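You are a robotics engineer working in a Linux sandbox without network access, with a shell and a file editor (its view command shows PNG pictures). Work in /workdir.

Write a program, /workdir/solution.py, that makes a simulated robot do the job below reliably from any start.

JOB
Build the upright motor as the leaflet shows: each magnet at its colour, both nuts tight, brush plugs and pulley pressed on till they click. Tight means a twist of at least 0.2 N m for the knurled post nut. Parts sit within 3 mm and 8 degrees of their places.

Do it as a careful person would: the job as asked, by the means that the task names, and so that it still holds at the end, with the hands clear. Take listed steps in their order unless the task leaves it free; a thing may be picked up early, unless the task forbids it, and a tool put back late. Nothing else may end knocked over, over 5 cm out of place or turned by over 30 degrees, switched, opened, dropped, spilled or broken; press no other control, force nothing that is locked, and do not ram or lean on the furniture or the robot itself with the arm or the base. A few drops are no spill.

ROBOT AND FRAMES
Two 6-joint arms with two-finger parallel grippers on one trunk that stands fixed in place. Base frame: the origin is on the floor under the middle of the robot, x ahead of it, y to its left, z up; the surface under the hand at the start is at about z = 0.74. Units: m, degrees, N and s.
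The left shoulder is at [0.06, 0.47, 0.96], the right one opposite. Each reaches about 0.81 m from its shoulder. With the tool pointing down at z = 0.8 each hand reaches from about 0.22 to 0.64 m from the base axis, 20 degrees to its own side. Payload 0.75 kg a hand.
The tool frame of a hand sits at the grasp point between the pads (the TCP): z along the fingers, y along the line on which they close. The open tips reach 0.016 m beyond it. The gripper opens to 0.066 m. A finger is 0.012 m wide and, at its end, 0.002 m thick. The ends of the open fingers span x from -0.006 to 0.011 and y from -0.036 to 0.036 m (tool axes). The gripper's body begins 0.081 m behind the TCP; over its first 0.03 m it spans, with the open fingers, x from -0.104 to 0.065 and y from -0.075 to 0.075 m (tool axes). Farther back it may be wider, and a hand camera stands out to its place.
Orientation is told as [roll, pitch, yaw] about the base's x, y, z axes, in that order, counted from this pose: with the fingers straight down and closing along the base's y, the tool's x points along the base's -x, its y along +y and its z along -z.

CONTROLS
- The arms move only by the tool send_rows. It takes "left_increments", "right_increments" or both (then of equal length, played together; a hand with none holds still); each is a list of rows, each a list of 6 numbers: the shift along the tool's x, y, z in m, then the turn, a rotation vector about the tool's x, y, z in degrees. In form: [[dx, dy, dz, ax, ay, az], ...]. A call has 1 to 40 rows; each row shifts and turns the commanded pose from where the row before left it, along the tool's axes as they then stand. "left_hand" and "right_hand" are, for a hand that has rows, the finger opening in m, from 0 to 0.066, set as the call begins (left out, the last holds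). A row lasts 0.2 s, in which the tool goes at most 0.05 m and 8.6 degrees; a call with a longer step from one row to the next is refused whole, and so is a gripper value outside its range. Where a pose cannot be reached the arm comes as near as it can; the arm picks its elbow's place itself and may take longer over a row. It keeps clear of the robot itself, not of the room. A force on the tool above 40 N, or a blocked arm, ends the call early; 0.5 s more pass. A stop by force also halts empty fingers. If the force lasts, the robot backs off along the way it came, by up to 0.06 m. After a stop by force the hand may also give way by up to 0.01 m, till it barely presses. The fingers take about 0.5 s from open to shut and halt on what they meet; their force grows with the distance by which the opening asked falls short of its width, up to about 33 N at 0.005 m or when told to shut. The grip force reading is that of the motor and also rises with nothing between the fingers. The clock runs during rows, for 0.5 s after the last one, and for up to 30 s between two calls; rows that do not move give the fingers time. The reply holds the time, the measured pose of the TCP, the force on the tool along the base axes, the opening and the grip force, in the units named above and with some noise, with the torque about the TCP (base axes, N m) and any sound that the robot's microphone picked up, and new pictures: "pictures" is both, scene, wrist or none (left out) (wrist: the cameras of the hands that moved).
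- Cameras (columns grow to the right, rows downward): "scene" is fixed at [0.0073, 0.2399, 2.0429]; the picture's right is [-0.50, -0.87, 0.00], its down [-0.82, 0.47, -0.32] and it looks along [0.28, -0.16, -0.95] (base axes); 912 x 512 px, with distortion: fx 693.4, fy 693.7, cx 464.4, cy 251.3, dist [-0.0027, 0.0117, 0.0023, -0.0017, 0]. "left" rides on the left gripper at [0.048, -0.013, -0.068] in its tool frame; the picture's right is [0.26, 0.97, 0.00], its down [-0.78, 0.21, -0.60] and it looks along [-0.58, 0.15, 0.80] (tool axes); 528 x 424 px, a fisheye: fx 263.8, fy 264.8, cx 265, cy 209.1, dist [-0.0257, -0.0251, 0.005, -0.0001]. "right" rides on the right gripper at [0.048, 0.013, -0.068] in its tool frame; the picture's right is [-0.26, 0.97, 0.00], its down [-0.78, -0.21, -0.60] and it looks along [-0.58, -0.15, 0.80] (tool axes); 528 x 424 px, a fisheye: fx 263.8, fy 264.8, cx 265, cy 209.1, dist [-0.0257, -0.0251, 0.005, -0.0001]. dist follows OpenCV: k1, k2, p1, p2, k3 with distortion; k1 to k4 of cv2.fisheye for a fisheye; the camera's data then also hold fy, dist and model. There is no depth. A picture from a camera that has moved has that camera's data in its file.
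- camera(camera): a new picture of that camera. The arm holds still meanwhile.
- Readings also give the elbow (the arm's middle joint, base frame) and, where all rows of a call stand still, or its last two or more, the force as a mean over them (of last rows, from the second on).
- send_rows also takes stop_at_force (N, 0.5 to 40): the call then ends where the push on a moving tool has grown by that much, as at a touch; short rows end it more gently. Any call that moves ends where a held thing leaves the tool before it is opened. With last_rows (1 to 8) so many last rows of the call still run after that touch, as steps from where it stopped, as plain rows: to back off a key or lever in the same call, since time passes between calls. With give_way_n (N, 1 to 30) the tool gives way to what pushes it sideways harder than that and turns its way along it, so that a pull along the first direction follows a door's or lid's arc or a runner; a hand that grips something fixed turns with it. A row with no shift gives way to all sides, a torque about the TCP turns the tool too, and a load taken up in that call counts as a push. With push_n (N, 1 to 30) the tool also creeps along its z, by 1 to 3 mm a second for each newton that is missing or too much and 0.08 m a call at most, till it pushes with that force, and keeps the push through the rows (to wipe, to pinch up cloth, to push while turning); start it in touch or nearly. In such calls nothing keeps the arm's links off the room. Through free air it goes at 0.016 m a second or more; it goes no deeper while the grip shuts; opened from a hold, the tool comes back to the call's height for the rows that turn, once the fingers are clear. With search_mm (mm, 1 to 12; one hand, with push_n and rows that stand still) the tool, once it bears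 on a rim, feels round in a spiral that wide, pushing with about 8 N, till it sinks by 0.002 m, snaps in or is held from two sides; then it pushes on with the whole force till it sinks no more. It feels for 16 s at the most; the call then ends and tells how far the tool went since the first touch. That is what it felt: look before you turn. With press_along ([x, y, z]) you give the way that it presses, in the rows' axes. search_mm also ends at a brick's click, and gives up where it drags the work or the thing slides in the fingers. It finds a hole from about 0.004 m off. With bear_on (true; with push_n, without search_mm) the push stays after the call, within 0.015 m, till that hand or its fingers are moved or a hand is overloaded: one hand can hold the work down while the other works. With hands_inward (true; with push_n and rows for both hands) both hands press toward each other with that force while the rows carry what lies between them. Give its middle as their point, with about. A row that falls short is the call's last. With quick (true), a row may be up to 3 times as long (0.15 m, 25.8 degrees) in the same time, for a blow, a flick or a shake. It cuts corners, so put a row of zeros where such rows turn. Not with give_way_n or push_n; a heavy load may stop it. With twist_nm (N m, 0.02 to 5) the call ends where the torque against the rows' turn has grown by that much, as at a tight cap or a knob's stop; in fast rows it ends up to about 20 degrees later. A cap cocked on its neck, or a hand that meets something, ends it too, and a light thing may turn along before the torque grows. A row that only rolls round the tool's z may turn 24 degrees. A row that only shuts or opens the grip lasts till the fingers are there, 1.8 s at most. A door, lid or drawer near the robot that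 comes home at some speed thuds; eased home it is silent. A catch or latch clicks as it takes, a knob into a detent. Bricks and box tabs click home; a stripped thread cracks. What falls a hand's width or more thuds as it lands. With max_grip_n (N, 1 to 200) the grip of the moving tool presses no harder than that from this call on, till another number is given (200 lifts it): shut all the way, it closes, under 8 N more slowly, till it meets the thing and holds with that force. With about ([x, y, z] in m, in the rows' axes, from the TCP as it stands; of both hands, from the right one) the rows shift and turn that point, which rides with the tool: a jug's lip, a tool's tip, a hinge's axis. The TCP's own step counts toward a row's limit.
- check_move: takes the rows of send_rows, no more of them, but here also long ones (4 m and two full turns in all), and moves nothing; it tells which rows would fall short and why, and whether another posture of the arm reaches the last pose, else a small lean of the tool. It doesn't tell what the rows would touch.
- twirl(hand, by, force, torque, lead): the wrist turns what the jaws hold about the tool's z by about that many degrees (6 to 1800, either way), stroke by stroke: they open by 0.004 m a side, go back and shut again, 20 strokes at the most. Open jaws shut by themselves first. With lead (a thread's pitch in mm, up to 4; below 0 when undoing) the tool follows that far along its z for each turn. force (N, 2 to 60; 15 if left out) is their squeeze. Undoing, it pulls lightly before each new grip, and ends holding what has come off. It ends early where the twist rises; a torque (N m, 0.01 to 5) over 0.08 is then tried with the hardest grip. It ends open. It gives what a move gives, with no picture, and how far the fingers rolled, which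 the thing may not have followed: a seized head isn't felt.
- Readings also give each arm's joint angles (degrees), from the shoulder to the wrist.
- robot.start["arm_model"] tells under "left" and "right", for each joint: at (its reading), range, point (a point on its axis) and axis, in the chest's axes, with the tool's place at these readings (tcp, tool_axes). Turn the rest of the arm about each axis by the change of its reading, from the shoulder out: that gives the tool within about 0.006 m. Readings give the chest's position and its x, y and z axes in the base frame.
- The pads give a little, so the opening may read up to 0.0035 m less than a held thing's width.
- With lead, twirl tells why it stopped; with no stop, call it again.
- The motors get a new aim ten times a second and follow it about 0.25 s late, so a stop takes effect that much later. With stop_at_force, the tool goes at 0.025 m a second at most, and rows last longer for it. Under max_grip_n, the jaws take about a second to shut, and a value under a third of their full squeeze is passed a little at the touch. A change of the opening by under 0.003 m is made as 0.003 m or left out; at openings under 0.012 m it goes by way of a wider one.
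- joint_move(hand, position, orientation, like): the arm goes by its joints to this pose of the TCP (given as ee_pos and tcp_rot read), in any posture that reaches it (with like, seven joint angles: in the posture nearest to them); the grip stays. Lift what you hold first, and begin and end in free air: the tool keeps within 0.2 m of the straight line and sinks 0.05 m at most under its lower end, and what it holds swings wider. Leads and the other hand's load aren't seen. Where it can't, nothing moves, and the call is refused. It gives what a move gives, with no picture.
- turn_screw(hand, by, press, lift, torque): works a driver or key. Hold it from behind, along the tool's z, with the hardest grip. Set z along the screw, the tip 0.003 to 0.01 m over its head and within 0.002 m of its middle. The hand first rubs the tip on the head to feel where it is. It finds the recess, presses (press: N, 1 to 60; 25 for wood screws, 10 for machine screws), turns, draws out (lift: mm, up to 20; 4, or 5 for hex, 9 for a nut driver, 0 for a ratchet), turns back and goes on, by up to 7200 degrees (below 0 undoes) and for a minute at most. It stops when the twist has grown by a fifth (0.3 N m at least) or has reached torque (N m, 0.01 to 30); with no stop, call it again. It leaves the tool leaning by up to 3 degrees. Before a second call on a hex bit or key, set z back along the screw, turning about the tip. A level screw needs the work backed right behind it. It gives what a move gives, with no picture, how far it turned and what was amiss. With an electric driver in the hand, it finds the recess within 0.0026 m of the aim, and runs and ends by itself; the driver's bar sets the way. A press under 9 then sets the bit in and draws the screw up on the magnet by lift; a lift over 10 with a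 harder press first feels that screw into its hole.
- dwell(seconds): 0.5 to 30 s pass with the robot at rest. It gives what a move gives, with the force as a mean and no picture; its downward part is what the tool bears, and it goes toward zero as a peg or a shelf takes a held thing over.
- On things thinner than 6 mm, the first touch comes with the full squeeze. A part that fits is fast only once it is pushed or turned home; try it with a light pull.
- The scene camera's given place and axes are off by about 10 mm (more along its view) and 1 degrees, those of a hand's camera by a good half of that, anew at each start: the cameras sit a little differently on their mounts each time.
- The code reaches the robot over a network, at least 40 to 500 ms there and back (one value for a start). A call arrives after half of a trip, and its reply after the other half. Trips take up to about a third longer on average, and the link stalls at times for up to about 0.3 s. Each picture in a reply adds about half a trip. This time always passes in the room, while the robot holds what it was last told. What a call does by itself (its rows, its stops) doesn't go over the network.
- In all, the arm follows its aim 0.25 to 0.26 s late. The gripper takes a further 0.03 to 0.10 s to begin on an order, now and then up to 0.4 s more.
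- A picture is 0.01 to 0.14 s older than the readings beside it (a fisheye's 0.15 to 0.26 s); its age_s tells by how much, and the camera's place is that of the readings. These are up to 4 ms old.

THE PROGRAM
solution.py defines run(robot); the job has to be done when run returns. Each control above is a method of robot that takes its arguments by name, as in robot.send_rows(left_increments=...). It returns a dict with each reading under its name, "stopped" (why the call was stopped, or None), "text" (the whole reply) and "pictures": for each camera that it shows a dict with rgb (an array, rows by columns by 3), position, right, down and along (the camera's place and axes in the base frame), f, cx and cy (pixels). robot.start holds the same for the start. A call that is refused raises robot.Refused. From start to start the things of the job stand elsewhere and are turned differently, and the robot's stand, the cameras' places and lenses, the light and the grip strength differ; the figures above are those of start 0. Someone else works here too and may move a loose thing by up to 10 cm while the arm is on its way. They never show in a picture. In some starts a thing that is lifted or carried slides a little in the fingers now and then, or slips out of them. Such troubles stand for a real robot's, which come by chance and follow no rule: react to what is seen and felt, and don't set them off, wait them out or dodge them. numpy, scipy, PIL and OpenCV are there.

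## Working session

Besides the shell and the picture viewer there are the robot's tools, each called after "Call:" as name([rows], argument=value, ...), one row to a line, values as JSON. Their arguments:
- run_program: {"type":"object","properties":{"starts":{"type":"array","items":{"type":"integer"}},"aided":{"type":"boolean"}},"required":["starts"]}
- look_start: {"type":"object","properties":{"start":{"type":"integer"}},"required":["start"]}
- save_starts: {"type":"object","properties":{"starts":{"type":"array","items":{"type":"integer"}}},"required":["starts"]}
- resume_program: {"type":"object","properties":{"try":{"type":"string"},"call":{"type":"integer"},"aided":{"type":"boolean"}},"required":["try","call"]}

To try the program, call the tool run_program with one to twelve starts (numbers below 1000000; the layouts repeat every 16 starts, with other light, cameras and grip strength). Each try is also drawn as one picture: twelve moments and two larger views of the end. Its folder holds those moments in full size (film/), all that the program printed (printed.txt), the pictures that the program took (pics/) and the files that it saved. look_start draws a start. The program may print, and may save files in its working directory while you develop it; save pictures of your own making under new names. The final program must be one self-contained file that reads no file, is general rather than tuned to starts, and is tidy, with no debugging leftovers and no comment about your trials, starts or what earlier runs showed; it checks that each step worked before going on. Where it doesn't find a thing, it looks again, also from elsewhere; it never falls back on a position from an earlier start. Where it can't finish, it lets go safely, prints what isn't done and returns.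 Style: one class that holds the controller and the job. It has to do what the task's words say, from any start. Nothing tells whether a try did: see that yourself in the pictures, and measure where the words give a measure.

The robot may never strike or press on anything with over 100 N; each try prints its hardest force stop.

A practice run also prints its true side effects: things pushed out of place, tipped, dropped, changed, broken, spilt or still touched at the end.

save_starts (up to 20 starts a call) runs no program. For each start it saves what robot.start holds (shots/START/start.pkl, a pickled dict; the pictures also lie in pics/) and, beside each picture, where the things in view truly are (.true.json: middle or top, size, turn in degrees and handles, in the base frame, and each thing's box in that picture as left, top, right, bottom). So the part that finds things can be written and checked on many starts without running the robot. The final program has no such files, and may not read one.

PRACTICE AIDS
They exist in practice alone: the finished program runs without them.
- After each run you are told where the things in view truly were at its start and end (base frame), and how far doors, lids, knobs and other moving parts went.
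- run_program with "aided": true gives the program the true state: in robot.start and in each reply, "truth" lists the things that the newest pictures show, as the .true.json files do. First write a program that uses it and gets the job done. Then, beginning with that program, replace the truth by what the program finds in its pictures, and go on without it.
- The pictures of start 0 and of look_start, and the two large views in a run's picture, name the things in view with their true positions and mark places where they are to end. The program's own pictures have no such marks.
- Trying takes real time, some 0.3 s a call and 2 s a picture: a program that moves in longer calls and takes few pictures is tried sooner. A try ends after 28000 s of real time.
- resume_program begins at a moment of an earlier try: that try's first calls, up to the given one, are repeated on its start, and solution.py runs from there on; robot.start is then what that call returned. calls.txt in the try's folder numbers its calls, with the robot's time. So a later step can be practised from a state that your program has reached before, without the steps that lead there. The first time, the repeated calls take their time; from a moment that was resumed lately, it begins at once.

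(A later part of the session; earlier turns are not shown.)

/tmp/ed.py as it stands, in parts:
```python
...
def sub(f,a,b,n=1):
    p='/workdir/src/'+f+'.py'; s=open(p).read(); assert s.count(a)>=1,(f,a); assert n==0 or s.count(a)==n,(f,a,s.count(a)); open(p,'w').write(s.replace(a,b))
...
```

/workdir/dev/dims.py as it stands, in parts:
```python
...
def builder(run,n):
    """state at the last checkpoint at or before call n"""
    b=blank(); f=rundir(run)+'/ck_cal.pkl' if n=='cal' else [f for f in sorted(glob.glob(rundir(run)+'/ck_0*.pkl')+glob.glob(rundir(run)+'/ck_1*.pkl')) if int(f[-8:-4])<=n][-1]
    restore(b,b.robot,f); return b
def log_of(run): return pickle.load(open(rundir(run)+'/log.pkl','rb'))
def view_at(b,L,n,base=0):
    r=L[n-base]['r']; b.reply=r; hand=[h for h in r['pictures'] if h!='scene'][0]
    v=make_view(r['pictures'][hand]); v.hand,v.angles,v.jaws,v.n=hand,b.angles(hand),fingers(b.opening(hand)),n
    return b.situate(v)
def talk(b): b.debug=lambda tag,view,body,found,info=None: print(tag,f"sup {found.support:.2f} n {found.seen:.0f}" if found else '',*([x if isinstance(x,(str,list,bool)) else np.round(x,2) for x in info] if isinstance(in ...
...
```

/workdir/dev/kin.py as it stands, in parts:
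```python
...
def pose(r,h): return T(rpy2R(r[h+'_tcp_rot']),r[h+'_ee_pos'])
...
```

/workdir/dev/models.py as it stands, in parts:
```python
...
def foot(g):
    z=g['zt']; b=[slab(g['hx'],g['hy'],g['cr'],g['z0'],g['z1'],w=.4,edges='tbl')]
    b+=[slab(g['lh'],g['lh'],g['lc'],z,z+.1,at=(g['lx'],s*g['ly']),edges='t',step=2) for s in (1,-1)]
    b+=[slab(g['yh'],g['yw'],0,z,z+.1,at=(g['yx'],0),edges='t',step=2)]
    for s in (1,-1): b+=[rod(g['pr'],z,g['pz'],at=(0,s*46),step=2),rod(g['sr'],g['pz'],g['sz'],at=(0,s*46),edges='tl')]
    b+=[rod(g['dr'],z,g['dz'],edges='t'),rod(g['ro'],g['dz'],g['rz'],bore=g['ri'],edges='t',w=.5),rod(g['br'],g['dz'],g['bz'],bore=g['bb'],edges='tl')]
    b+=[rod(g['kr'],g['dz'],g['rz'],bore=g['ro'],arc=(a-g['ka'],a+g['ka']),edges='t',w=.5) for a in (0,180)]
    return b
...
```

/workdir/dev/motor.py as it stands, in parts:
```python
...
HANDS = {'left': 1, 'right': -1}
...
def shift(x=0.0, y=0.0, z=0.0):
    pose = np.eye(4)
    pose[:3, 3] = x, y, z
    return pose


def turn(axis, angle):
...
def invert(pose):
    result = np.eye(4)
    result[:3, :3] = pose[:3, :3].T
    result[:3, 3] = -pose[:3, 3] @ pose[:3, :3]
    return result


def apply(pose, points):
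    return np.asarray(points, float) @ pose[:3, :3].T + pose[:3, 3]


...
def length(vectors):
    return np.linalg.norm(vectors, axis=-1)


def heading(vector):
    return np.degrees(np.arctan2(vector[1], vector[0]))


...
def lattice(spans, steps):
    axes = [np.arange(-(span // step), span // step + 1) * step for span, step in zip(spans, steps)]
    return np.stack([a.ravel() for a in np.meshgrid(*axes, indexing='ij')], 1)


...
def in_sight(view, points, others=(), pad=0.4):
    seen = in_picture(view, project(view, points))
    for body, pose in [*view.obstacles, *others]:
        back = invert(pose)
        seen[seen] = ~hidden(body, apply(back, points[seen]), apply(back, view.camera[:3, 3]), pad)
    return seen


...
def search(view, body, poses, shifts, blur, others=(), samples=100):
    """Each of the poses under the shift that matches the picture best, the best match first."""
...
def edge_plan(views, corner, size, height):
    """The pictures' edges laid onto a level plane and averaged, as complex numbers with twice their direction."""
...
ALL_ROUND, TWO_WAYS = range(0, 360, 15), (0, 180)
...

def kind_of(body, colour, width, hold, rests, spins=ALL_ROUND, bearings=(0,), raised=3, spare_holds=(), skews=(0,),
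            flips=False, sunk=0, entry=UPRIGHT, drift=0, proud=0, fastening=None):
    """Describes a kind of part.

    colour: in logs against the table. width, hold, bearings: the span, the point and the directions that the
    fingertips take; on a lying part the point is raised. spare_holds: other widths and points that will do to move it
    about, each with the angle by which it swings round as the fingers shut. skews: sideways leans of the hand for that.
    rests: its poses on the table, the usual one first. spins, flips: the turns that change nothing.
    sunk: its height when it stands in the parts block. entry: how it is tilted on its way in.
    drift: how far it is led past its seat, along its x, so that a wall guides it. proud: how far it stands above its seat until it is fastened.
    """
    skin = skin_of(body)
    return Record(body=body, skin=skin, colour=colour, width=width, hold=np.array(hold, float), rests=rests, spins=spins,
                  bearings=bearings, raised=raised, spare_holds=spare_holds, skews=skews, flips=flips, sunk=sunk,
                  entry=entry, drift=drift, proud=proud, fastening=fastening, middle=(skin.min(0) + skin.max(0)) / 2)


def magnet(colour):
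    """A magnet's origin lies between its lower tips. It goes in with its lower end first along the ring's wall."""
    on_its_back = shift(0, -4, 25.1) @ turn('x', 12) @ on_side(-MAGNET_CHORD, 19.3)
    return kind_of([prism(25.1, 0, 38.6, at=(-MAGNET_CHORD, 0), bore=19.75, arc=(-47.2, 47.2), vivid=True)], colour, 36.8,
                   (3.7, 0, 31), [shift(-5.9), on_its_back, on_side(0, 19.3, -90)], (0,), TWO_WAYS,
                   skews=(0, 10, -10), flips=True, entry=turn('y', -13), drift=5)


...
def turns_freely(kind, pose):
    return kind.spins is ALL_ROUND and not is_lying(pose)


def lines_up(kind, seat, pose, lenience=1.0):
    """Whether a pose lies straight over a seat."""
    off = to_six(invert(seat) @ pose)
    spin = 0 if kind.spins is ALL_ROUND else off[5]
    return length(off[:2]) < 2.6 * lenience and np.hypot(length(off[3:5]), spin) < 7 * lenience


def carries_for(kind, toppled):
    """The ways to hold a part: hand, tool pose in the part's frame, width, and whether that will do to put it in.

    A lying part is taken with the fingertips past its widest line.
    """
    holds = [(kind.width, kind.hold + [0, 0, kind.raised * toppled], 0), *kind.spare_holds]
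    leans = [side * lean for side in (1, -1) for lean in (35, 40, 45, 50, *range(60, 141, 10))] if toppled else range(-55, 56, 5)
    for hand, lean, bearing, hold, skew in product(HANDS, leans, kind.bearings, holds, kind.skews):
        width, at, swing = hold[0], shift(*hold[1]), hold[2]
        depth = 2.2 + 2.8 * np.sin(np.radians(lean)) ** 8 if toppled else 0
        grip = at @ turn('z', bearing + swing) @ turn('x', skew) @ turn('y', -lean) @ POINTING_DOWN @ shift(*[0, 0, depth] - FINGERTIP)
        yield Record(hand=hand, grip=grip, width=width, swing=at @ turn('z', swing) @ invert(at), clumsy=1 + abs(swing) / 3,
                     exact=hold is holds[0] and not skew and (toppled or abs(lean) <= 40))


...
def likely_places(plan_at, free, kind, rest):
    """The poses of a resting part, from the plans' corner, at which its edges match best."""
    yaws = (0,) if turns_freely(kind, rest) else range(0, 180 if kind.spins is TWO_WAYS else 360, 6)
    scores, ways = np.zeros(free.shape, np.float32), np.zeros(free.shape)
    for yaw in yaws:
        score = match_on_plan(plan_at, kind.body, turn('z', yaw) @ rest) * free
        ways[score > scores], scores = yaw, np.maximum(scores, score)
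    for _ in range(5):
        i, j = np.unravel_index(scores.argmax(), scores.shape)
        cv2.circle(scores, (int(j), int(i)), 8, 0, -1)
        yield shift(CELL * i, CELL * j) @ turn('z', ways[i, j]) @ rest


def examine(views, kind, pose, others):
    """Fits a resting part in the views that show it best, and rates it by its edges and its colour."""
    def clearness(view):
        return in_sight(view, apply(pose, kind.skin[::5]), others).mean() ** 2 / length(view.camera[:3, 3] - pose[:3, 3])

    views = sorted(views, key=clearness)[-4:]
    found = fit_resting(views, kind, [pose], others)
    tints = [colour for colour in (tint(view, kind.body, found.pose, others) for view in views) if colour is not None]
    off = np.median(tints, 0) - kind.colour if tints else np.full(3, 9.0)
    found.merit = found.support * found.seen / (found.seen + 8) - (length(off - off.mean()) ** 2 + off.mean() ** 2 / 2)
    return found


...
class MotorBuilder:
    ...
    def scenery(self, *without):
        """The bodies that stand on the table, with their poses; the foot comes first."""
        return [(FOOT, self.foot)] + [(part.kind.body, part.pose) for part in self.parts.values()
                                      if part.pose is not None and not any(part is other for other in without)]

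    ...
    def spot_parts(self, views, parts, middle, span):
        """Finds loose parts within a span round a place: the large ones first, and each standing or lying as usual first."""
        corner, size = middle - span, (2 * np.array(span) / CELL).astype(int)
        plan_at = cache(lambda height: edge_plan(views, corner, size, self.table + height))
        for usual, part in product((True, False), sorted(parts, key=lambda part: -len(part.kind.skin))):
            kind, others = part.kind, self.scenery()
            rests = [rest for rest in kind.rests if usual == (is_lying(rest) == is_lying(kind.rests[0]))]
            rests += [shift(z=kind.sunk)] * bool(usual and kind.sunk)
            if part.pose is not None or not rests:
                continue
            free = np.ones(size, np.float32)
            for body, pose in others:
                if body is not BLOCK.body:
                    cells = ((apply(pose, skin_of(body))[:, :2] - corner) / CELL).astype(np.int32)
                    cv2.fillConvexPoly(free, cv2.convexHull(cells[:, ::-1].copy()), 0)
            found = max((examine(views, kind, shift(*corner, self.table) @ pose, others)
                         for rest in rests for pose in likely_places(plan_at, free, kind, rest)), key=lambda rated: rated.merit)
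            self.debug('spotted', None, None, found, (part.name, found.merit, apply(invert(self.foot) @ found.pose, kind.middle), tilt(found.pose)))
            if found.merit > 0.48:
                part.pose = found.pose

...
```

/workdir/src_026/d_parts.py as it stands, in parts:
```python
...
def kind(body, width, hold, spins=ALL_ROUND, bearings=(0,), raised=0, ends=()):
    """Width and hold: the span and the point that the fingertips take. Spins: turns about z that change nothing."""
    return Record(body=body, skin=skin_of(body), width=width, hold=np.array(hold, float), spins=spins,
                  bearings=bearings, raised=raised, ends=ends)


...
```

```bash
cd /workdir && sed -n 60,241p src/c_vision.py; cat dev/respot.py
```

```text
    """Distance along each normal to the best edge in the picture, and that edge's strength."""
    steps = np.arange(-reach - 1.5, reach + 1.51, 0.5)
    across = pixels[:, None] + steps[None, :, None] * normals[:, None]
    profile = sum(colours_at(view, across + k * (normals[:, ::-1] * [-1, 1])[:, None]) for k in (-1, 0, 1)) / 3
    profile = hue_first(profile) if vivid else profile
    slope, steps = length(profile[:, 4:] - profile[:, :-4]) / 2, steps[2:-2]
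    middle = slope[:, 1:-1]
    peak = (middle >= slope[:, :-2]) & (middle > slope[:, 2:]) & (middle > 3)
    merit = np.where(peak, np.minimum(middle, 30) ** 0.7 * np.exp(-0.5 * (steps[1:-1] / (0.7 * reach)) ** 2), 0)
    i, k = np.arange(len(pixels)), merit.argmax(1) + 1
    a, b, c = slope[i, k - 1], slope[i, k], slope[i, k + 1]
    distance = steps[k] + np.clip(0.25 * (a - c) / np.minimum(a - 2 * b + c, -1e-6), -0.25, 0.25)
    return distance, np.where(merit.max(1) > 0, b, 0)


def edge_maps(view, blur, vivid):
    """Edge strength in eight directions, blurred by so many pixels."""
    image = hue_first(view.smooth) if vivid else view.smooth
    gx, gy = (cv2.Sobel(image, cv2.CV_32F, *order, scale=1 / 8) for order in ((1, 0), (0, 1)))
    xx, yy, xy = (gx * gx).sum(2), (gy * gy).sum(2), (gx * gy).sum(2)
    strength = np.sqrt(xx + yy)
    strength = np.clip((strength - 1.5) / (strength + 6), 0, 1)
    maps = [(strength * (np.maximum(((xx - yy) * c + 2 * xy * s) / (xx + yy + 1e-6), 0) ** 2 - 0.2))
            for c, s in (polar(1, 45 * k).astype(np.float32) for k in range(8))]
    return np.stack([cv2.GaussianBlur(m, (0, 0), blur) for m in maps])


def search(view, body, poses, shifts, blur, others=(), samples=100):
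    """Each of the poses under the shift that matches the picture best, the best match first."""
    maps, matches = edge_maps(view, blur, body[0].vivid), []
    for pose in poses:
        found, scores = visible_edges(view, body, pose, others), np.zeros(len(shifts))
        if len(found[0]) > 5:
            stride = -(-len(found[0]) // samples)
            points, _, normals, weights = (a[::stride] for a in found)
            way = np.round(np.arctan2(normals[:, 1], normals[:, 0]) * 8 / np.pi).astype(int) % 8
            pixels = project(view, points + shifts[:, None])
            inside = in_picture(view, pixels)
            u, v = np.moveaxis(np.where(inside[..., None], pixels + 0.5, 0).astype(int), -1, 0)
            scores = (maps[way, v, u] * inside) @ weights / (weights.sum() + 5 / stride)
        matches.append((scores.max(), shift(*shifts[scores.argmax()]) @ pose))
    return [pose for _, pose in sorted(matches, key=lambda match: -match[0])]


def fit(views, body, pose, spread, others=(), frame=None, prior=None, reaches=(4, 3, 2, 2)):
    """Fits a body's edges to the pictures. Spread is how far it may lie from the prior, along and about the frame.

    The result tells the pose, the share of the edges that were found there, and the weight of those in sight.
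    """
    prior = pose if prior is None else prior
    frame = prior if frame is None else frame
    back, stiffness = invert(frame), 1 / np.square(spread, dtype=float)
    state = to_six(back @ pose @ invert(prior) @ frame)
    result = Record(pose=pose, support=0.0, seen=0.0)
    for reach in reaches:
        rows = [np.zeros((0, 9))]
        for view in views:
            points, pixels, normals, weights = visible_edges(view, body, result.pose, others)
            if len(points):
                gain = np.stack([((project(view, points + 0.05 * axis) - pixels) * normals).sum(1) / 0.05
                                 for axis in frame[:3, :3].T], 1)
                rows.append(np.c_[gain, np.radians(np.cross(apply(back, points) - state[:3], gain)),
                                  np.transpose(nearest_edges(view, pixels, normals, reach, body[0].vivid)), weights])
        rows = np.vstack(rows)
        if len(rows) < 6:
            return Record(pose=result.pose, support=0.0, seen=0.0)
        gain, (distance, strength, weights) = rows[:, :6], rows[:, 6:].T
        step = np.zeros(6)
        for scale in reach / np.arange(1, 5):
            trust = weights * np.minimum(strength, 16) / 16 / (1 + ((distance - gain @ step) / scale) ** 2)
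            step = np.linalg.solve(gain.T @ (gain * trust[:, None]) + np.diag(stiffness),
                                   gain.T @ (trust * distance) - stiffness * state)
        state = to_six(shift(*(state[:3] + step[:3])) @ from_six([0, 0, 0, *step[3:]]) @ from_six([0, 0, 0, *state[3:]]))
        matched = (strength > 4) * np.exp(-((distance - gain @ step) / 1.1) ** 4)
        result = Record(pose=frame @ from_six(state) @ back @ prior, support=weights @ matched / weights.sum(),
                        seen=weights.sum())
    return result


def best_fit(views, body, poses, spread, others=(), **options):
    return max((fit(views, body, pose, spread, others, **options) for pose in poses),
               key=lambda found: found.support * found.seen / (found.seen + 10))


def table_map(view, corner, size, cell, height):
    """The picture laid onto a level plane: log colours by cell, and which cells are in sight."""
    x, y = np.meshgrid(*(corner[i] + cell * np.arange(size[i]) for i in (0, 1)), indexing='ij')
    points = np.stack([x, y, np.full(x.shape, height)], -1)
    coarse = points[1::3, 1::3]
    seen = in_sight(view, coarse.reshape(-1, 3), pad=1.5).reshape(coarse.shape[:2]).astype(np.float32)
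    return np.log(colours_at(view, project(view, points)) + 6), cv2.resize(seen, x.shape[::-1]) > 0.99


def edge_plan(views, corner, size, height):
    """The pictures' edges laid onto a level plane and averaged, as complex numbers with twice their direction."""
    total, count = 0, 0.3
    for view in views:
        image, seen = table_map(view, corner, size, CELL, height)
        slopes = cv2.Sobel(image, cv2.CV_32F, 0, 1, scale=1 / 8) + 1j * cv2.Sobel(image, cv2.CV_32F, 1, 0, scale=1 / 8)
        edges, eye = (slopes ** 2).sum(-1), view.camera[:3, 3] - [*corner, height]
        squares = np.add.outer(*((CELL * np.arange(size[i]) - eye[i]) ** 2 for i in (0, 1))) + eye[2] ** 2
        weight = (seen * (250 ** 2 / squares) ** 2).astype(np.float32)
        total, count = total + weight * edges / (np.abs(edges) + 0.1 ** 2), count + weight
    return np.pad(total / count, MARGIN)


def match_on_plan(plan_at, body, pose):
    """How well a body's edges, seen from above, match the plans when it is shifted to each of their cells."""
    eye = apply(invert(pose), [0, 0, 1e4])
    edges = outline(body, eye)
    edges = edges[~hidden(body, edges[:, :3], eye)]
    ways = edges[:, 3:6] @ pose[:2, :3].T @ [1, 1j]
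    level = np.flatnonzero(np.abs(ways) > 0.7)
    level, total = level[::len(level) // 60 + 1], 0
    for (x, y, z), way in zip(apply(pose, edges[level, :3]), ways[level]):
        plan, (i, j) = plan_at(2 * round(z / 2)), np.round([x / CELL, y / CELL]).astype(int) + MARGIN
        total = total - (plan[i:i - 2 * MARGIN, j:j - 2 * MARGIN] * np.complex64(way.conjugate() ** 2)).real
    return total / len(level)


def tint(view, body, pose, others=()):
    """A body's colour against the table around it, in logs; None where too little of it is in sight."""
    skin, eye = skin_of(body), apply(invert(pose), view.camera[:3, 3])
    middle = skin.mean(0)
    points = apply(pose, skin + (middle - skin) / length(middle - skin)[:, None] * 0.9)
    points = points[in_sight(view, points, others) & ~hidden(body, skin, eye)]
    around = apply(pose, middle) * [1, 1, 0] + lattice((100, 100, 0), (10, 10, 1)) + [0, 0, apply(pose, skin)[:, 2].min()]
    around = around[in_sight(view, around, others)]
    if min(len(points), len(around)) > 12:
        return np.subtract(*(np.median(np.log(colours_at(view, project(view, p)) + 6), 0) for p in (points, around)))
    return None


def foot_pattern(yaw, cell):
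    """The foot from above, in log colours against the table."""
    span = int(84 / cell)
    x, y, _ = np.moveaxis(apply(turn('z', -yaw), cell * lattice((span, span, 0), (1, 1, 1))), -1, 0)
    pattern = np.ones((len(x), 3))
    pattern[(abs(x) < 45) & (abs(y) < 65)] = 0.4, 0.63, 0.77
    pattern[np.hypot(x, y) < 25] = 0.35
    pattern[np.hypot(x + 25, y - 45) < 12] = 1.1, 0.42, 0.5
    pattern[np.hypot(x + 25, y + 45) < 12] = 0.35, 0.55, 1.3
    pattern[(abs(x + 37) < 5) & (abs(y) < 26)] = 0.95, 0.85, 0.5
    return np.log(pattern).reshape(2 * span + 1, 2 * span + 1, 3)


def spot_motor(view, body, table, riders):
    """Finds the motor anywhere on the table, in a picture whose pose may be some degrees off. Riders hide bits of it."""
    corner, cell = np.array([120.0, -450.0]), 3.0
    image, seen = table_map(view, corner, (220, 300), cell, table + PLATE_TOP)
    image[~seen] = np.median(image[seen], 0)
    guesses, results = [], []
    for yaw in range(0, 360, 10):
        pattern = hue_first(foot_pattern(yaw, cell))
        match = cv2.matchTemplate(hue_first(image), pattern, cv2.TM_CCOEFF_NORMED)
        at = np.unravel_index(match.argmax(), match.shape)
        guesses.append((match.max(), shift(*(corner + cell * np.add(at, len(pattern) // 2)), table) @ turn('z', yaw)))
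    for _, guess in sorted(guesses, key=lambda found: -found[0])[:4]:
        sight = (guess[:3, 3] - view.camera[:3, 3]) / length(guess[:3, 3] - view.camera[:3, 3])
        shifts = (lattice((7, 7, 0), (1.4, 1.4, 1))[None] + np.outer(np.arange(-24, 25, 6), sight)[:, None]).reshape(-1, 3)
        poses = [guess @ from_six([0, 0, 0, *angles]) for angles in lattice((4, 4, 6), (4, 4, 3))]
        pose = search(view, body, poses, shifts, 1.5, [(rider, guess @ seat) for rider, seat in riders], samples=70)[0]
        results.append(fit_motor(view, body, pose, 5, [(rider, pose @ seat) for rider, seat in riders]))
        if results[-1].support > 0.75:
            break
    return max(results, key=lambda found: found.support)


def fit_motor(view, body, pose, doubt, others):
    """Fits the motor from a pose that is off by about so many mm."""
    pose = search(view, body, [pose], lattice((doubt,) * 3, (doubt / 5,) * 3), 1.2, others)[0]
    return fit([view], body, pose, [doubt] * 3 + [doubt / 2] * 3, others, reaches=(4, 3, 3, 2, 2))


def locate_camera(picture, nominal, opening):
    """The camera's true pose on the tool, from where the fingers appear in its picture."""
    view, body = make_view(picture), fingers(opening)
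    pose = search(view, body, [invert(nominal)], lattice((18,) * 3, (1.2,) * 3), 2.0, samples=70)[0]
    found = fit([view], body, pose, [10] * 3 + [1.5] * 3, frame=np.eye(4), prior=invert(nominal), reaches=(6, 4, 3, 2, 2))
    return invert(found.pose)


from dims import *
import time
run=sys.argv[1]; L=log_of(run); ims=[]
for n in map(int,sys.argv[2:]):
    b=builder(run,n); v=view_at(b,L,n); body,others=b.motor(); t=time.time()
    riders=[(r,invert(b.foot)@p) for r,p in others if length(p[:2,3]-b.foot[:2,3])<50]
    f=spot_motor(v,body,b.table,riders); print(n,len(riders),round(f.support,2),round(f.seen),f.pose[:3,3],heading(f.pose[:2,0]),[(t['centre'],t['yaw']) for t in L[n]['r'].get('truth',[]) if 'foot' in t['name']],round(time.time()-t,1))
    ims.append(overlay(v,body,f.pose,out=380))
sheet(ims)
```

```bash
cd /workdir && cat dev/dims.py | head -60; cat dev/ed.py; for s in 1 3 4 8 9; do echo "== $s"; W=170 dev/g 041_start$s 0 900 'UPSET right|spotted.*right nut|set down' | tail -14 | head -8; done
```

```text
"""offline: rebuild views from a run's log, fit model dimensions"""
from rig import *
from motor import *
import sys, motor
class Fake:
    def __init__(s,start): s.start=start
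def blank(start=None):
    old=MotorBuilder.camera_mount; MotorBuilder.camera_mount=lambda s,h:shift(48,-13*HANDS[h],-68)
    b=MotorBuilder(Fake(start or pickle.load(open('/workdir/shots/0/start.pkl','rb')))); MotorBuilder.camera_mount=old; return b
def rundir(run): return sorted(glob.glob(f'/workdir/runs/{run}*'),key=len)[0]
def builder(run,n):
    """state at the last checkpoint at or before call n"""
    b=blank(); f=rundir(run)+'/ck_cal.pkl' if n=='cal' else [f for f in sorted(glob.glob(rundir(run)+'/ck_0*.pkl')+glob.glob(rundir(run)+'/ck_1*.pkl')) if int(f[-8:-4])<=n][-1]
    restore(b,b.robot,f); return b
def log_of(run): return pickle.load(open(rundir(run)+'/log.pkl','rb'))
def view_at(b,L,n,base=0):
    r=L[n-base]['r']; b.reply=r; hand=[h for h in r['pictures'] if h!='scene'][0]
    v=make_view(r['pictures'][hand]); v.hand,v.angles,v.jaws,v.n=hand,b.angles(hand),fingers(b.opening(hand)),n
    return b.situate(v)
def talk(b): b.debug=lambda tag,view,body,found,info=None: print(tag,f"sup {found.support:.2f} n {found.seen:.0f}" if found else '',*([x if isinstance(x,(str,list,bool)) else np.round(x,2) for x in info] if isinstance(info,tuple) else [info]))
def dimfit(model,g,free,items,reaches=(5,4,3,2,2),sig=2.,pose_sd=(10,10,10,5,5,.01)):
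    """items: [view, pose, others, group]; poses in a group move together (in the body frame)"""
    g0=dict(g); groups=sorted({it[3] for it in items}); nf=len(free)
    for reach in reaches:
        A=[];D=[];W=[]
        for v,M,others,grp in items:
            eye=apply(invert(M),v.camera[:3,3]); body=model(g); E=outline(body,eye)
            ok=~hidden(body,E[:,:3],eye)&in_sight(v,apply(M,E[:,:3]),others); i=np.flatnonzero(ok)
            P=apply(M,E[i,:3]); uv=project(v,P); al=(project(v,P+.05*E[i,3:6]@M[:3,:3].T)-uv)/.05; sc=length(al)+1e-9; n=al[:,::-1]*[1,-1]/sc[:,None]
            d,st=nearest_edges(v,uv,n,reach); J=np.zeros((len(i),nf+6*len(groups)))
            for a,key in enumerate(free):
                for e in (.002,-.002):
                    E2=outline(model({**g,key:g[key]+e}),eye)
                    if len(E2)==len(E): J[:,a]=((project(v,apply(M,E2[i,:3]))-uv)*n).sum(1)/e; break
            k=nf+6*groups.index(grp)
            J[:,k:k+6]=np.stack([((project(v,apply(M@from_six(e),E[i,:3]))-uv)*n).sum(1)/1e-3 for e in np.eye(6)*1e-3],1)
            A.append(J);D.append(d);W.append(np.minimum(st,20)/20*E[i,6]*np.minimum(1,sc/1.5))
        A=np.vstack(A);d=np.concatenate(D);w0=np.concatenate(W);x=np.zeros(A.shape[1])
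        pr=np.r_[np.full(nf,1/sig**2),np.tile(1/np.square(pose_sd),len(groups))]; b0=np.r_[[g0[k]-g[k] for k in free],np.zeros(6*len(groups))]
        for c in (reach,reach/2,reach/3,reach/4):
            w=w0/(1+((d-A@x)/c)**2); H=A.T@(A*w[:,None])+np.diag(pr); x=np.linalg.solve(H,A.T@(w*d)+pr*b0)
        for a,key in enumerate(free): g[key]+=x[a]
        for it in items: k=nf+6*groups.index(it[3]); it[1]=it[1]@from_six(x[k:k+6])
    sd=np.sqrt(np.diag(np.linalg.inv(H)))[:nf]*.5
    print('med res',np.median(np.abs(d-A@x)[w0>0]).round(3),{k:f'{g[k]:.2f}±{s:.2f}' for k,s in zip(free,sd)})
def sheet(ims,cols=4,out='/workdir/v/a.png'):
    ims=list(ims); cols=min(cols,len(ims))
    while len(ims)%cols: ims.append(ims[0]*0)
    cv2.imwrite(out,np.vstack([np.hstack(ims[i:i+cols]) for i in range(0,len(ims),cols)]))
def crop(view,centre,half,out=500,gamma=.75):
    c=project(view,np.array(centre,float)); s=out/2/half
    im=cv2.warpAffine(view.lens['rgb'][:,:,::-1],np.array([[-s,0,out/2+s*c[0]],[0,-s,out/2+s*c[1]]]),(out,out),flags=cv2.INTER_CUBIC)
    return (255*(im/255.)**gamma).astype(np.uint8)
import re
def sub(f,a,b,n=1):
    p='/workdir/src/'+f+'.py'; s=open(p).read(); assert s.count(a)>=1,(f,a); assert n==0 or s.count(a)==n,(f,a,s.count(a)); open(p,'w').write(s.replace(a,b))
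def between(f,a,b,new):
    p='/workdir/src/'+f+'.py'; s=open(p).read(); i=s.index(a); j=s.index(b,i+1); open(p,'w').write(s[:i]+new+s[j:])
== 1
391 spotted sup 0.62 n 74 right nut 0.47 [-260.52 216.91 6.41] 0.0
391 spotted sup 0.82 n 97 right nut 0.63 [-240.7 148.46 12.13] 90.0
402 spotted sup 0.38 n 243 right nut 0.36 [-119.7 89.43 6.34] 0.0
402 spotted sup 0.59 n 99 right nut 0.49 [-317.85 287.38 12.15] 90.0
413 spotted sup 0.31 n 350 right nut 0.29 [-305.79 381.36 6.71] 180.0
413 spotted sup 0.37 n 202 right nut 0.35 [-315.97 396.98 12.12] 90.0
461 spotted sup 0.41 n 558 right nut 0.39 [-98.19 -101.32 6.72] 180.0
461 spotted sup 0.43 n 294 right nut 0.23 [-208.25 231.87 12.07] 90.0
== 3
302 spotted sup 0.47 n 393 right nut 0.4 [-89.32 151.94 5.94] 0.0
302 spotted sup 0.44 n 100 right nut 0.38 [-228.87 277.66 11.48] 90.0
349 spotted sup 0.54 n 406 right nut 0.42 [-89.92 148.18 6.66] 0.0
349 spotted sup 0.35 n 177 right nut 0.25 [-210.66 -264.88 12.08] 90.0
396 spotted sup 0.52 n 415 right nut 0.42 [-89.78 147.76 6.77] 0.0
396 spotted sup 0.36 n 341 right nut 0.19 [-203.21 -126.54 12.06] 90.0
443 spotted sup 0.50 n 402 right nut 0.38 [-89.34 148.19 6.5] 0.0
443 spotted sup 0.36 n 375 right nut 0.31 [-46.04 5.09 12.3] 90.0
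== 4
476 spotted sup 0.50 n 398 right nut 0.38 [-57. 181.7 6.08] 0.0
476 spotted sup 0.36 n 154 right nut 0.01 [-208.41 202.42 12.01] 90.0
523 spotted sup 0.47 n 467 right nut 0.39 [-57.55 181.5 6.73] 180.0
523 spotted sup 0.42 n 189 right nut 0.39 [-183.01 -266.71 12.1] 90.0
570 spotted sup 0.46 n 474 right nut 0.41 [-57.18 181.83 6.77] 180.0
570 spotted sup 0.38 n 275 right nut 0.15 [-201.76 -212.84 12.11] 90.0
617 spotted sup 0.48 n 371 right nut 0.4 [-56.5 179.02 6.51] 0.0
617 spotted sup 0.41 n 233 right nut 0.37 [-205.93 178.63 12.06] 90.0
== 8
406 spotted sup 0.45 n 396 right nut 0.37 [-53.6 209.77 6.2] 0.0
406 spotted sup 0.61 n 95 right nut 0.28 [-200.56 248.82 11.92] 90.0
453 spotted sup 0.44 n 362 right nut 0.37 [-52.68 208.78 6.22] 0.0
453 spotted sup 0.42 n 186 right nut 0.39 [-181.52 -265.92 12.07] 90.0
500 spotted sup 0.45 n 480 right nut 0.37 [-52. 210.17 6.7] 180.0
500 spotted sup 0.40 n 311 right nut -0.15 [-203.52 -99.22 12.07] 90.0
547 spotted sup 0.44 n 466 right nut 0.37 [-52.69 210.23 6.43] 180.0
547 spotted sup 0.38 n 255 right nut 0.29 [-201.08 210.34 12.09] 90.0
== 9
387 set down [0.94 0.58 0.78 -0.08 -0.23 0.32]
398 spotted sup 0.57 n 95 right nut 0.52 [-247.32 322.58 6.36] 0.0
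409 spotted sup 0.47 n 283 right nut 0.37 [-118.13 172.67 6.73] 180.0
409 spotted sup 0.46 n 166 right nut 0.35 [-270.64 462.32 12.04] 90.0
456 spotted sup 0.48 n 391 right nut 0.42 [-118.65 176.51 6.16] 0.0
456 spotted sup 0.64 n 187 right nut 0.4 [-206.91 266.22 12.11] 90.0
503 spotted sup 0.52 n 474 right nut 0.43 [-119.3 175.6 6.81] 180.0
503 spotted sup 0.42 n 302 right nut -0.19 [-202.81 -191.47 12.05] 90.0
```

```bash
cd /workdir && cat > dev/rim.py <<'EOF'
from dims import *
import time
def clear(views,kind,pose,others):
    return sorted(views,key=lambda view: in_sight(view, apply(pose, kind.skin[::5]), others).mean() ** 2 / length(view.camera[:3, 3] - pose[:3, 3]))
def turned_up(views,kind,rest,near,others):
    view=clear(views,kind,shift(*near)@rest,others)[-1]
    poses=[shift(*near)@turn('z',yaw)@rest for yaw in range(0,360,12)]
    return search(view,kind.body,poses,lattice((21,21,0),(1.5,1.5,1)),1.5,others,samples=60)
for run,n,k in (('041_start1',391,4),('041_start3',302,4),('041_start3',349,22),('041_start4',476,4),('041_start4',523,22),('041_start8',406,4),('041_start8',453,22),('041_start9',398,4),('041_start9',456,22)):
    L=log_of(run); b=builder(run,n); part=b.parts['right nut']; part.pose=None
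    ids=[i for i in range(n+1) if L[i]['r'].get('pictures')][-k:]; views=[view_at(b,L,i) for i in ids]
    T=[t for i in ids for t in L[i]['r'].get('truth',[]) if 'nut' in t['name'] and t['centre'][2]<.77]
    c=np.array(T[0]['centre'])*1e3; others=b.scenery(); kind=part.kind
    t0=time.time(); out=[]
    for d in ((8,8),(-10,3)):
        ps=turned_up(views,kind,kind.rests[1],np.r_[c[:2]+d,b.table],others)
        f=[examine(views,kind,p,others) for p in ps[:3]]
        out.append([(round(x.merit,2),round(x.support,2),np.round(apply(x.pose,kind.middle)-c).tolist(),round(heading(x.pose[:2,2]))) for x in f])
    print(run,n,c.round(),T[0]['yaw'],T[0].get('tilt'),round(time.time()-t0,1)); [print('   ',o) for o in out]
    del L
EOF
./py dev/rim.py
```

```text
041_start1 391 [378.  96. 752.] 131.0 90 1.1
    [(np.float64(0.31), np.float64(0.33), [5.0, -2.0, 0.0], 134), (np.float64(0.35), np.float64(0.38), [3.0, -3.0, 0.0], -46), (np.float64(0.38), np.float64(0.4), [3.0, -2.0, 0.0], -61)]
    [(np.float64(0.41), np.float64(0.44), [-0.0, -2.0, 0.0], -30), (np.float64(0.39), np.float64(0.4), [1.0, 0.0, 0.0], -46), (np.float64(0.37), np.float64(0.4), [3.0, -4.0, 0.0], 148)]
041_start3 302 [361. 210. 753.] 171.0 90 1.0
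    [(np.float64(0.4), np.float64(0.45), [4.0, 0.0, -2.0], 172), (np.float64(0.66), np.float64(0.72), [8.0, -6.0, -2.0], 81), (np.float64(0.38), np.float64(0.44), [13.0, -2.0, -1.0], 174)]
    [(np.float64(0.34), np.float64(0.39), [0.0, 1.0, -2.0], -9), (np.float64(0.66), np.float64(0.73), [8.0, -6.0, -2.0], 81), (np.float64(0.41), np.float64(0.46), [4.0, 0.0, -2.0], 172)]
041_start3 349 [361. 210. 753.] 171.0 90 1.3
    [(np.float64(0.69), np.float64(0.82), [8.0, -1.0, -1.0], -99), (np.float64(0.57), np.float64(0.69), [8.0, -5.0, -1.0], 81), (np.float64(0.69), np.float64(0.82), [9.0, -2.0, -1.0], -100)]
    [(np.float64(0.69), np.float64(0.82), [8.0, -1.0, -1.0], -99), (np.float64(0.57), np.float64(0.69), [8.0, -5.0, -1.0], 81), (np.float64(0.69), np.float64(0.82), [9.0, -2.0, -1.0], -100)]
041_start4 476 [390. 293. 753.] -111.0 90 1.0
    [(np.float64(0.55), np.float64(0.73), [-1.0, 1.0, -1.0], -20), (np.float64(0.42), np.float64(0.51), [-2.0, -4.0, -1.0], 76), (np.float64(0.45), np.float64(0.53), [-1.0, -4.0, -1.0], 84)]
    [(np.float64(0.37), np.float64(0.47), [2.0, -5.0, -1.0], 74), (np.float64(0.55), np.float64(0.73), [-1.0, 1.0, -1.0], -20), (np.float64(0.26), np.float64(0.38), [3.0, -1.0, -1.0], -109)]
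041_start4 523 [390. 293. 753.] -111.0 90 1.3
    [(np.float64(0.37), np.float64(0.41), [4.0, 1.0, -1.0], -121), (np.float64(0.39), np.float64(0.42), [3.0, 2.0, -1.0], 60), (np.float64(0.39), np.float64(0.41), [5.0, 2.0, -1.0], -112)]
    [(np.float64(0.38), np.float64(0.41), [4.0, 1.0, -1.0], -122), (np.float64(0.37), np.float64(0.42), [3.0, -2.0, -1.0], -110), (np.float64(0.4), np.float64(0.43), [4.0, 1.0, -1.0], 59)]
041_start8 406 [340. 171. 753.] 69.0 90 1.0
    [(np.float64(0.33), np.float64(0.4), [2.0, -3.0, -2.0], 63), (np.float64(0.36), np.float64(0.42), [4.0, 11.0, -2.0], -101), (np.float64(0.22), np.float64(0.24), [14.0, -5.0, -2.0], -22)]
    [(np.float64(0.39), np.float64(0.43), [0.0, -2.0, -2.0], 69), (np.float64(0.38), np.float64(0.42), [5.0, -3.0, -2.0], 87), (np.float64(0.33), np.float64(0.36), [5.0, -3.0, -2.0], -104)]
041_start8 453 [340. 171. 753.] 69.0 90 1.3
    [(np.float64(0.42), np.float64(0.46), [3.0, 7.0, -1.0], -116), (np.float64(0.37), np.float64(0.4), [5.0, 1.0, -1.0], 56), (np.float64(0.43), np.float64(0.45), [7.0, 5.0, -1.0], -112)]
    [(np.float64(0.31), np.float64(0.35), [2.0, 3.0, -1.0], 58), (np.float64(0.42), np.float64(0.46), [3.0, 7.0, -1.0], -116), (np.float64(0.29), np.float64(0.35), [4.0, 2.0, -1.0], -112)]
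041_start9 398 [332.  89. 753.] 151.0 90 1.0
    [(np.float64(0.4), np.float64(0.42), [-4.0, -6.0, -1.0], 127), (np.float64(0.43), np.float64(0.46), [-6.0, -4.0, -1.0], -47), (np.float64(0.39), np.float64(0.41), [-3.0, -7.0, -1.0], 143)]
    [(np.float64(0.4), np.float64(0.42), [-4.0, -6.0, -1.0], 128), (np.float64(0.44), np.float64(0.47), [-6.0, -4.0, -1.0], -46), (np.float64(0.44), np.float64(0.46), [-6.0, -4.0, -1.0], -41)]
041_start9 456 [332.  89. 753.] 151.0 90 1.3
    [(np.float64(0.33), np.float64(0.38), [5.0, -1.0, -1.0], -154), (np.float64(0.33), np.float64(0.36), [7.0, -3.0, -1.0], -166), (np.float64(0.38), np.float64(0.41), [1.0, 4.0, -1.0], 63)]
    [(np.float64(0.61), np.float64(0.72), [-3.0, -5.0, -1.0], 59), (np.float64(0.71), np.float64(0.86), [-1.0, -2.0, -1.0], -121), (np.float64(0.6), np.float64(0.71), [-3.0, -5.0, -1.0], 60)]
```

```bash
cd /workdir && cat > /tmp/e.py <<'EOF'
from ed import *
sub('d_parts','''def examine(views, kind, pose, others):
    """Fits a resting part in the views that show it best, and rates it by its edges and its colour."""
    def clearness(view):
        return in_sight(view, apply(pose, kind.skin[::5]), others).mean() ** 2 / length(view.camera[:3, 3] - pose[:3, 3])

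    views = sorted(views, key=clearness)[-4:]
''','''def clearest(views, kind, pose, others):
    """The views, by how well they show a part; the best one first."""
    points = apply(pose, kind.skin[::5])
    return sorted(views, key=lambda view: -in_sight(view, points, others).mean() ** 2 / length(view.camera[:3, 3] - pose[:3, 3]))


def ways_to_rest(views, kind, rest, place, others):
    """For each way that a part in this rest may point, the pose near a place that matches the clearest view best."""
    poses = [shift(*place) @ turn('z', yaw) @ rest for yaw in yaws_of(kind, rest, 10)]
    view = clearest(views, kind, poses[0], others)[0]
    return search(view, kind.body, poses, lattice((18, 18, 0), (1.2, 1.2, 1)), 1.2, others)


def examine(views, kind, pose, others):
    """Fits a resting part in the views that show it best, and rates it by its edges and its colour."""
    views = clearest(views, kind, pose, others)[:4]
''')
sub('d_parts','''    yaws = (0,) if turns_freely(kind, rest) else range(0, 180 if kind.spins is TWO_WAYS else 360, 6)
    scores, ways = np.zeros(free.shape, np.float32), np.zeros(free.shape)
    for yaw in yaws:
''','''    scores, ways = np.zeros(free.shape, np.float32), np.zeros(free.shape)
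    for yaw in yaws_of(kind, rest, 6):
''')
sub('d_parts','''def lines_up(''','''def yaws_of(kind, rest, step):
    """The turns on the table that make a part in this rest look different."""
    return (0,) if turns_freely(kind, rest) else range(0, 180 if kind.spins is TWO_WAYS else 360, step)


def lines_up(''')
sub('f_seeing','''        plan_at = cache(lambda height: edge_plan(views, corner, size, self.table + height))
''','''        plan_at, suspects = cache(lambda height: edge_plan(views, corner, size, self.table + height)), {}
''')
sub('f_seeing','''            found = max((examine(views, kind, shift(*corner, self.table) @ pose, others)
                         for rest in rests for pose in likely_places(plan_at, free, kind, rest)), key=lambda rated: rated.merit)
''','''            poses = [shift(*corner, self.table) @ pose for rest in rests for pose in likely_places(plan_at, free, kind, rest)]
            if not usual:
                poses += [pose for rest in rests for pose in ways_to_rest(views, kind, rest, suspects[part.name], others)]
            found = max((examine(views, kind, pose, others) for pose in poses), key=lambda rated: rated.merit)
            suspects[part.name] = [*apply(found.pose, kind.middle)[:2], self.table]
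''')
sub('d_parts',"spare_holds=(), skews=(0,),\n            flips=False,","spare_holds=(), skews=(0,),\n            rolls=(0,), flips=False,")
sub('d_parts',"    rests: its poses on the table, the usual one first. spins, flips: the turns that change nothing.\n","    rests: its poses on the table, the usual one first. rolls: how far it may lie rolled over from level.\n    spins, flips: the turns that change nothing.\n")
sub('d_parts',"skews=skews, flips=flips, sunk=sunk,\n                  entry","skews=skews, rolls=rolls, flips=flips,\n                  sunk=sunk, entry")
sub('d_parts',"skews=(0, 10, -10), flips=True, entry","skews=(0, 10, -10), rolls=(0, 12, -12), flips=True, entry")
sub('d_parts','''    for hand, lean, bearing, hold, skew in product(HANDS, leans, kind.bearings, holds, kind.skews):
''','''    rolls = kind.rolls if toppled else (0,)
    for hand, lean, bearing, roll, hold, skew in product(HANDS, leans, kind.bearings, rolls, holds, kind.skews):
''')
sub('d_parts',"** 8 if toppled else 0\n        grip = at @ turn('z', bearing + swing)","** 8 + abs(roll) / 4 if toppled else 0\n        grip = at @ turn('z', bearing + roll + swing)")
EOF
./py /tmp/e.py && ./build && cat > dev/rim.py <<'EOF'
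from dims import *
import time
for run,n,k in (('041_start1',391,4),('041_start3',302,4),('041_start3',349,22),('041_start4',476,4),('041_start4',523,22),('041_start8',406,4),('041_start8',453,22),('041_start9',398,4),('041_start9',456,22)):
    L=log_of(run); b=builder(run,n); part=b.parts['right nut']; part.pose=None; talk(b)
    ids=[i for i in range(n+1) if L[i]['r'].get('pictures')][-k:]; views=[view_at(b,L,i) for i in ids]
    T=[t for i in ids for t in L[i]['r'].get('truth',[]) if 'nut' in t['name'] and t['centre'][2]<.77]
    c=np.array(T[0]['centre'])*1e3; t0=time.time()
    print(run,n,k,apply(invert(b.foot),c).round(),T[0]['yaw']-90)
    b.spot_parts(views,[part],*((c[:2],(150,150)) if k==4 else (b.foot[:2,3]+15,(230,315))))
    print('   ->',None if part.pose is None else ((apply(part.pose,part.kind.middle)-c).round(),heading(part.pose[:2,2]).round()),round(time.time()-t0,1))
    del L
EOF
./py dev/rim.py
```

```text
041_start1 391 4 [-123.   92.   12.] 41.0
spotted sup 0.58 n 72 right nut 0.44 [-260.22  217.87    6.41] 0.0
spotted sup 0.71 n 100 right nut 0.61 [-231.5   153.18   12.12] 90.0
   -> (array([-107.,   63.,    0.]), np.float64(0.0)) 3.8
041_start3 302 4 [-99. 154.  13.] 81.0
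spotted sup 0.44 n 396 right nut 0.37 [-89.43 148.91   5.71] 0.0
spotted sup 0.80 n 361 right nut 0.72 [-89.66 152.31  11.47] 90.0
   -> (array([ 9., -2., -2.]), np.float64(-99.0)) 5.0
041_start3 349 22 [-98. 152.  13.] 81.0
spotted sup 0.54 n 406 right nut 0.42 [-89.92 148.18   6.66] 0.0
spotted sup 0.82 n 369 right nut 0.7 [-89.74 150.64  12.31] 90.0
   -> (array([ 9., -2., -1.]), np.float64(-100.0)) 10.5
041_start4 476 4 [-60. 182.  13.] -201.0
spotted sup 0.50 n 398 right nut 0.39 [-56.96 181.69   6.1 ] 0.0
spotted sup 0.74 n 397 right nut 0.56 [-61.02 182.97  11.68] 90.0
   -> (array([-1.,  1., -1.]), np.float64(-19.0)) 4.6
041_start4 523 22 [-60. 182.  13.] -201.0
spotted sup 0.47 n 467 right nut 0.39 [-57.55 181.5    6.73] 180.0
spotted sup 0.74 n 347 right nut 0.67 [-61.74 181.58  11.94] 90.0
   -> (array([-2., -0., -1.]), np.float64(-19.0)) 11.5
041_start8 406 4 [-57. 208.  14.] -21.0
spotted sup 0.44 n 496 right nut 0.33 [-51.78 208.88   6.41] 180.0
spotted sup 0.42 n 364 right nut 0.38 [-51.95 204.84  12.02] 90.0
   -> None 5.4
041_start8 453 22 [-58. 208.  13.] -21.0
spotted sup 0.44 n 362 right nut 0.37 [-52.68 208.78   6.22] 0.0
spotted sup 0.45 n 329 right nut 0.43 [-51.13 213.51  12.05] 90.0
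   -> None 12.7
041_start9 398 4 [-115.  180.   13.] 61.0
spotted sup 0.58 n 95 right nut 0.52 [-247.41  322.66    6.36] 0.0
   -> (array([-131.,  144.,   -7.]), np.float64(-2.0)) 0.9
041_start9 456 22 [-117.  180.   13.] 61.0
spotted sup 0.48 n 391 right nut 0.42 [-118.65  176.51    6.16] 0.0
spotted sup 0.86 n 355 right nut 0.72 [-118.13  178.06   12.45] 90.0
   -> (array([-1., -2., -1.]), np.float64(-121.0)) 12.7
```

```bash
cd /workdir && cat dev/surv.py; ls runs | sed 's/_start.*//' | uniq -c | tail -16; df -h /workdir | tail -1
```

```text
from dims import *
def load(run):
    L=log_of(run); b=builder(run,'cal'); b.parts=blank().parts
    N=[n for n,l in enumerate(L) if l['tag']=='survey' and l['r'].get('pictures')]
    for n in N:
        v=view_at(b,L,n)
        if not any(h==v.hand and np.allclose(q,b.angles(h)) for h,q,_ in b.sightings):
            f=refit_foot(v,b.foot,8)
            if f.support>.7 and f.seen>100: b.note_sighting(v,f.pose)
    V=[view_at(b,L,n) for n in N]; T=all_truth(L[:N[-1]+1])
    return b,V,true_poses(T,b.foot@invert(true_pose([t for t in T if 'foot' in t['name']][0])))
RUNS=['027_start%d'%n for n in (19,25,28,30,34,39,45,58)]+['026_start0','026_start6']
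if __name__=='__main__':
    for run in RUNS[int(sys.argv[1])::int(sys.argv[2])]:
        b,V,T=load(run); M={}; b.debug=lambda tag,view,body,found,info=None: M.__setitem__(info[0],found.merit); t0=time.time()
        b.spot_parts(V,list(b.parts.values()),b.foot[:2,3]+[15,15],(230,315)); out=[]
        for k,p in b.parts.items():
            if p.pose is None: out.append(f'{k}:MISSING {M[k]:.2f}'); continue
            e=min((length(apply(p.pose,p.kind.middle)-apply(t,p.kind.middle)),length(p.pose[:3,2]-t[:3,2])*57) for kk,t in T.items() if b.parts[kk].kind is p.kind)
            out.append(f"{k.split()[-1][:4]} {M[k]:.2f}/{e[0]:.1f}"+(f'/{e[1]:.0f}d' if e[1]>1.5 else ''))
        print(run[4:],*out,f'{time.time()-t0:.0f}s',flush=True)
      2 026
      8 027
      4 028
      1 029
      8 030
      6 031
      1 032
      6 033
      6 034
      6 035
      6 036
      6 037
      6 038
      4 039
      6 040
      5 041
/dev/vda        252G   12G   70G  14% /
```

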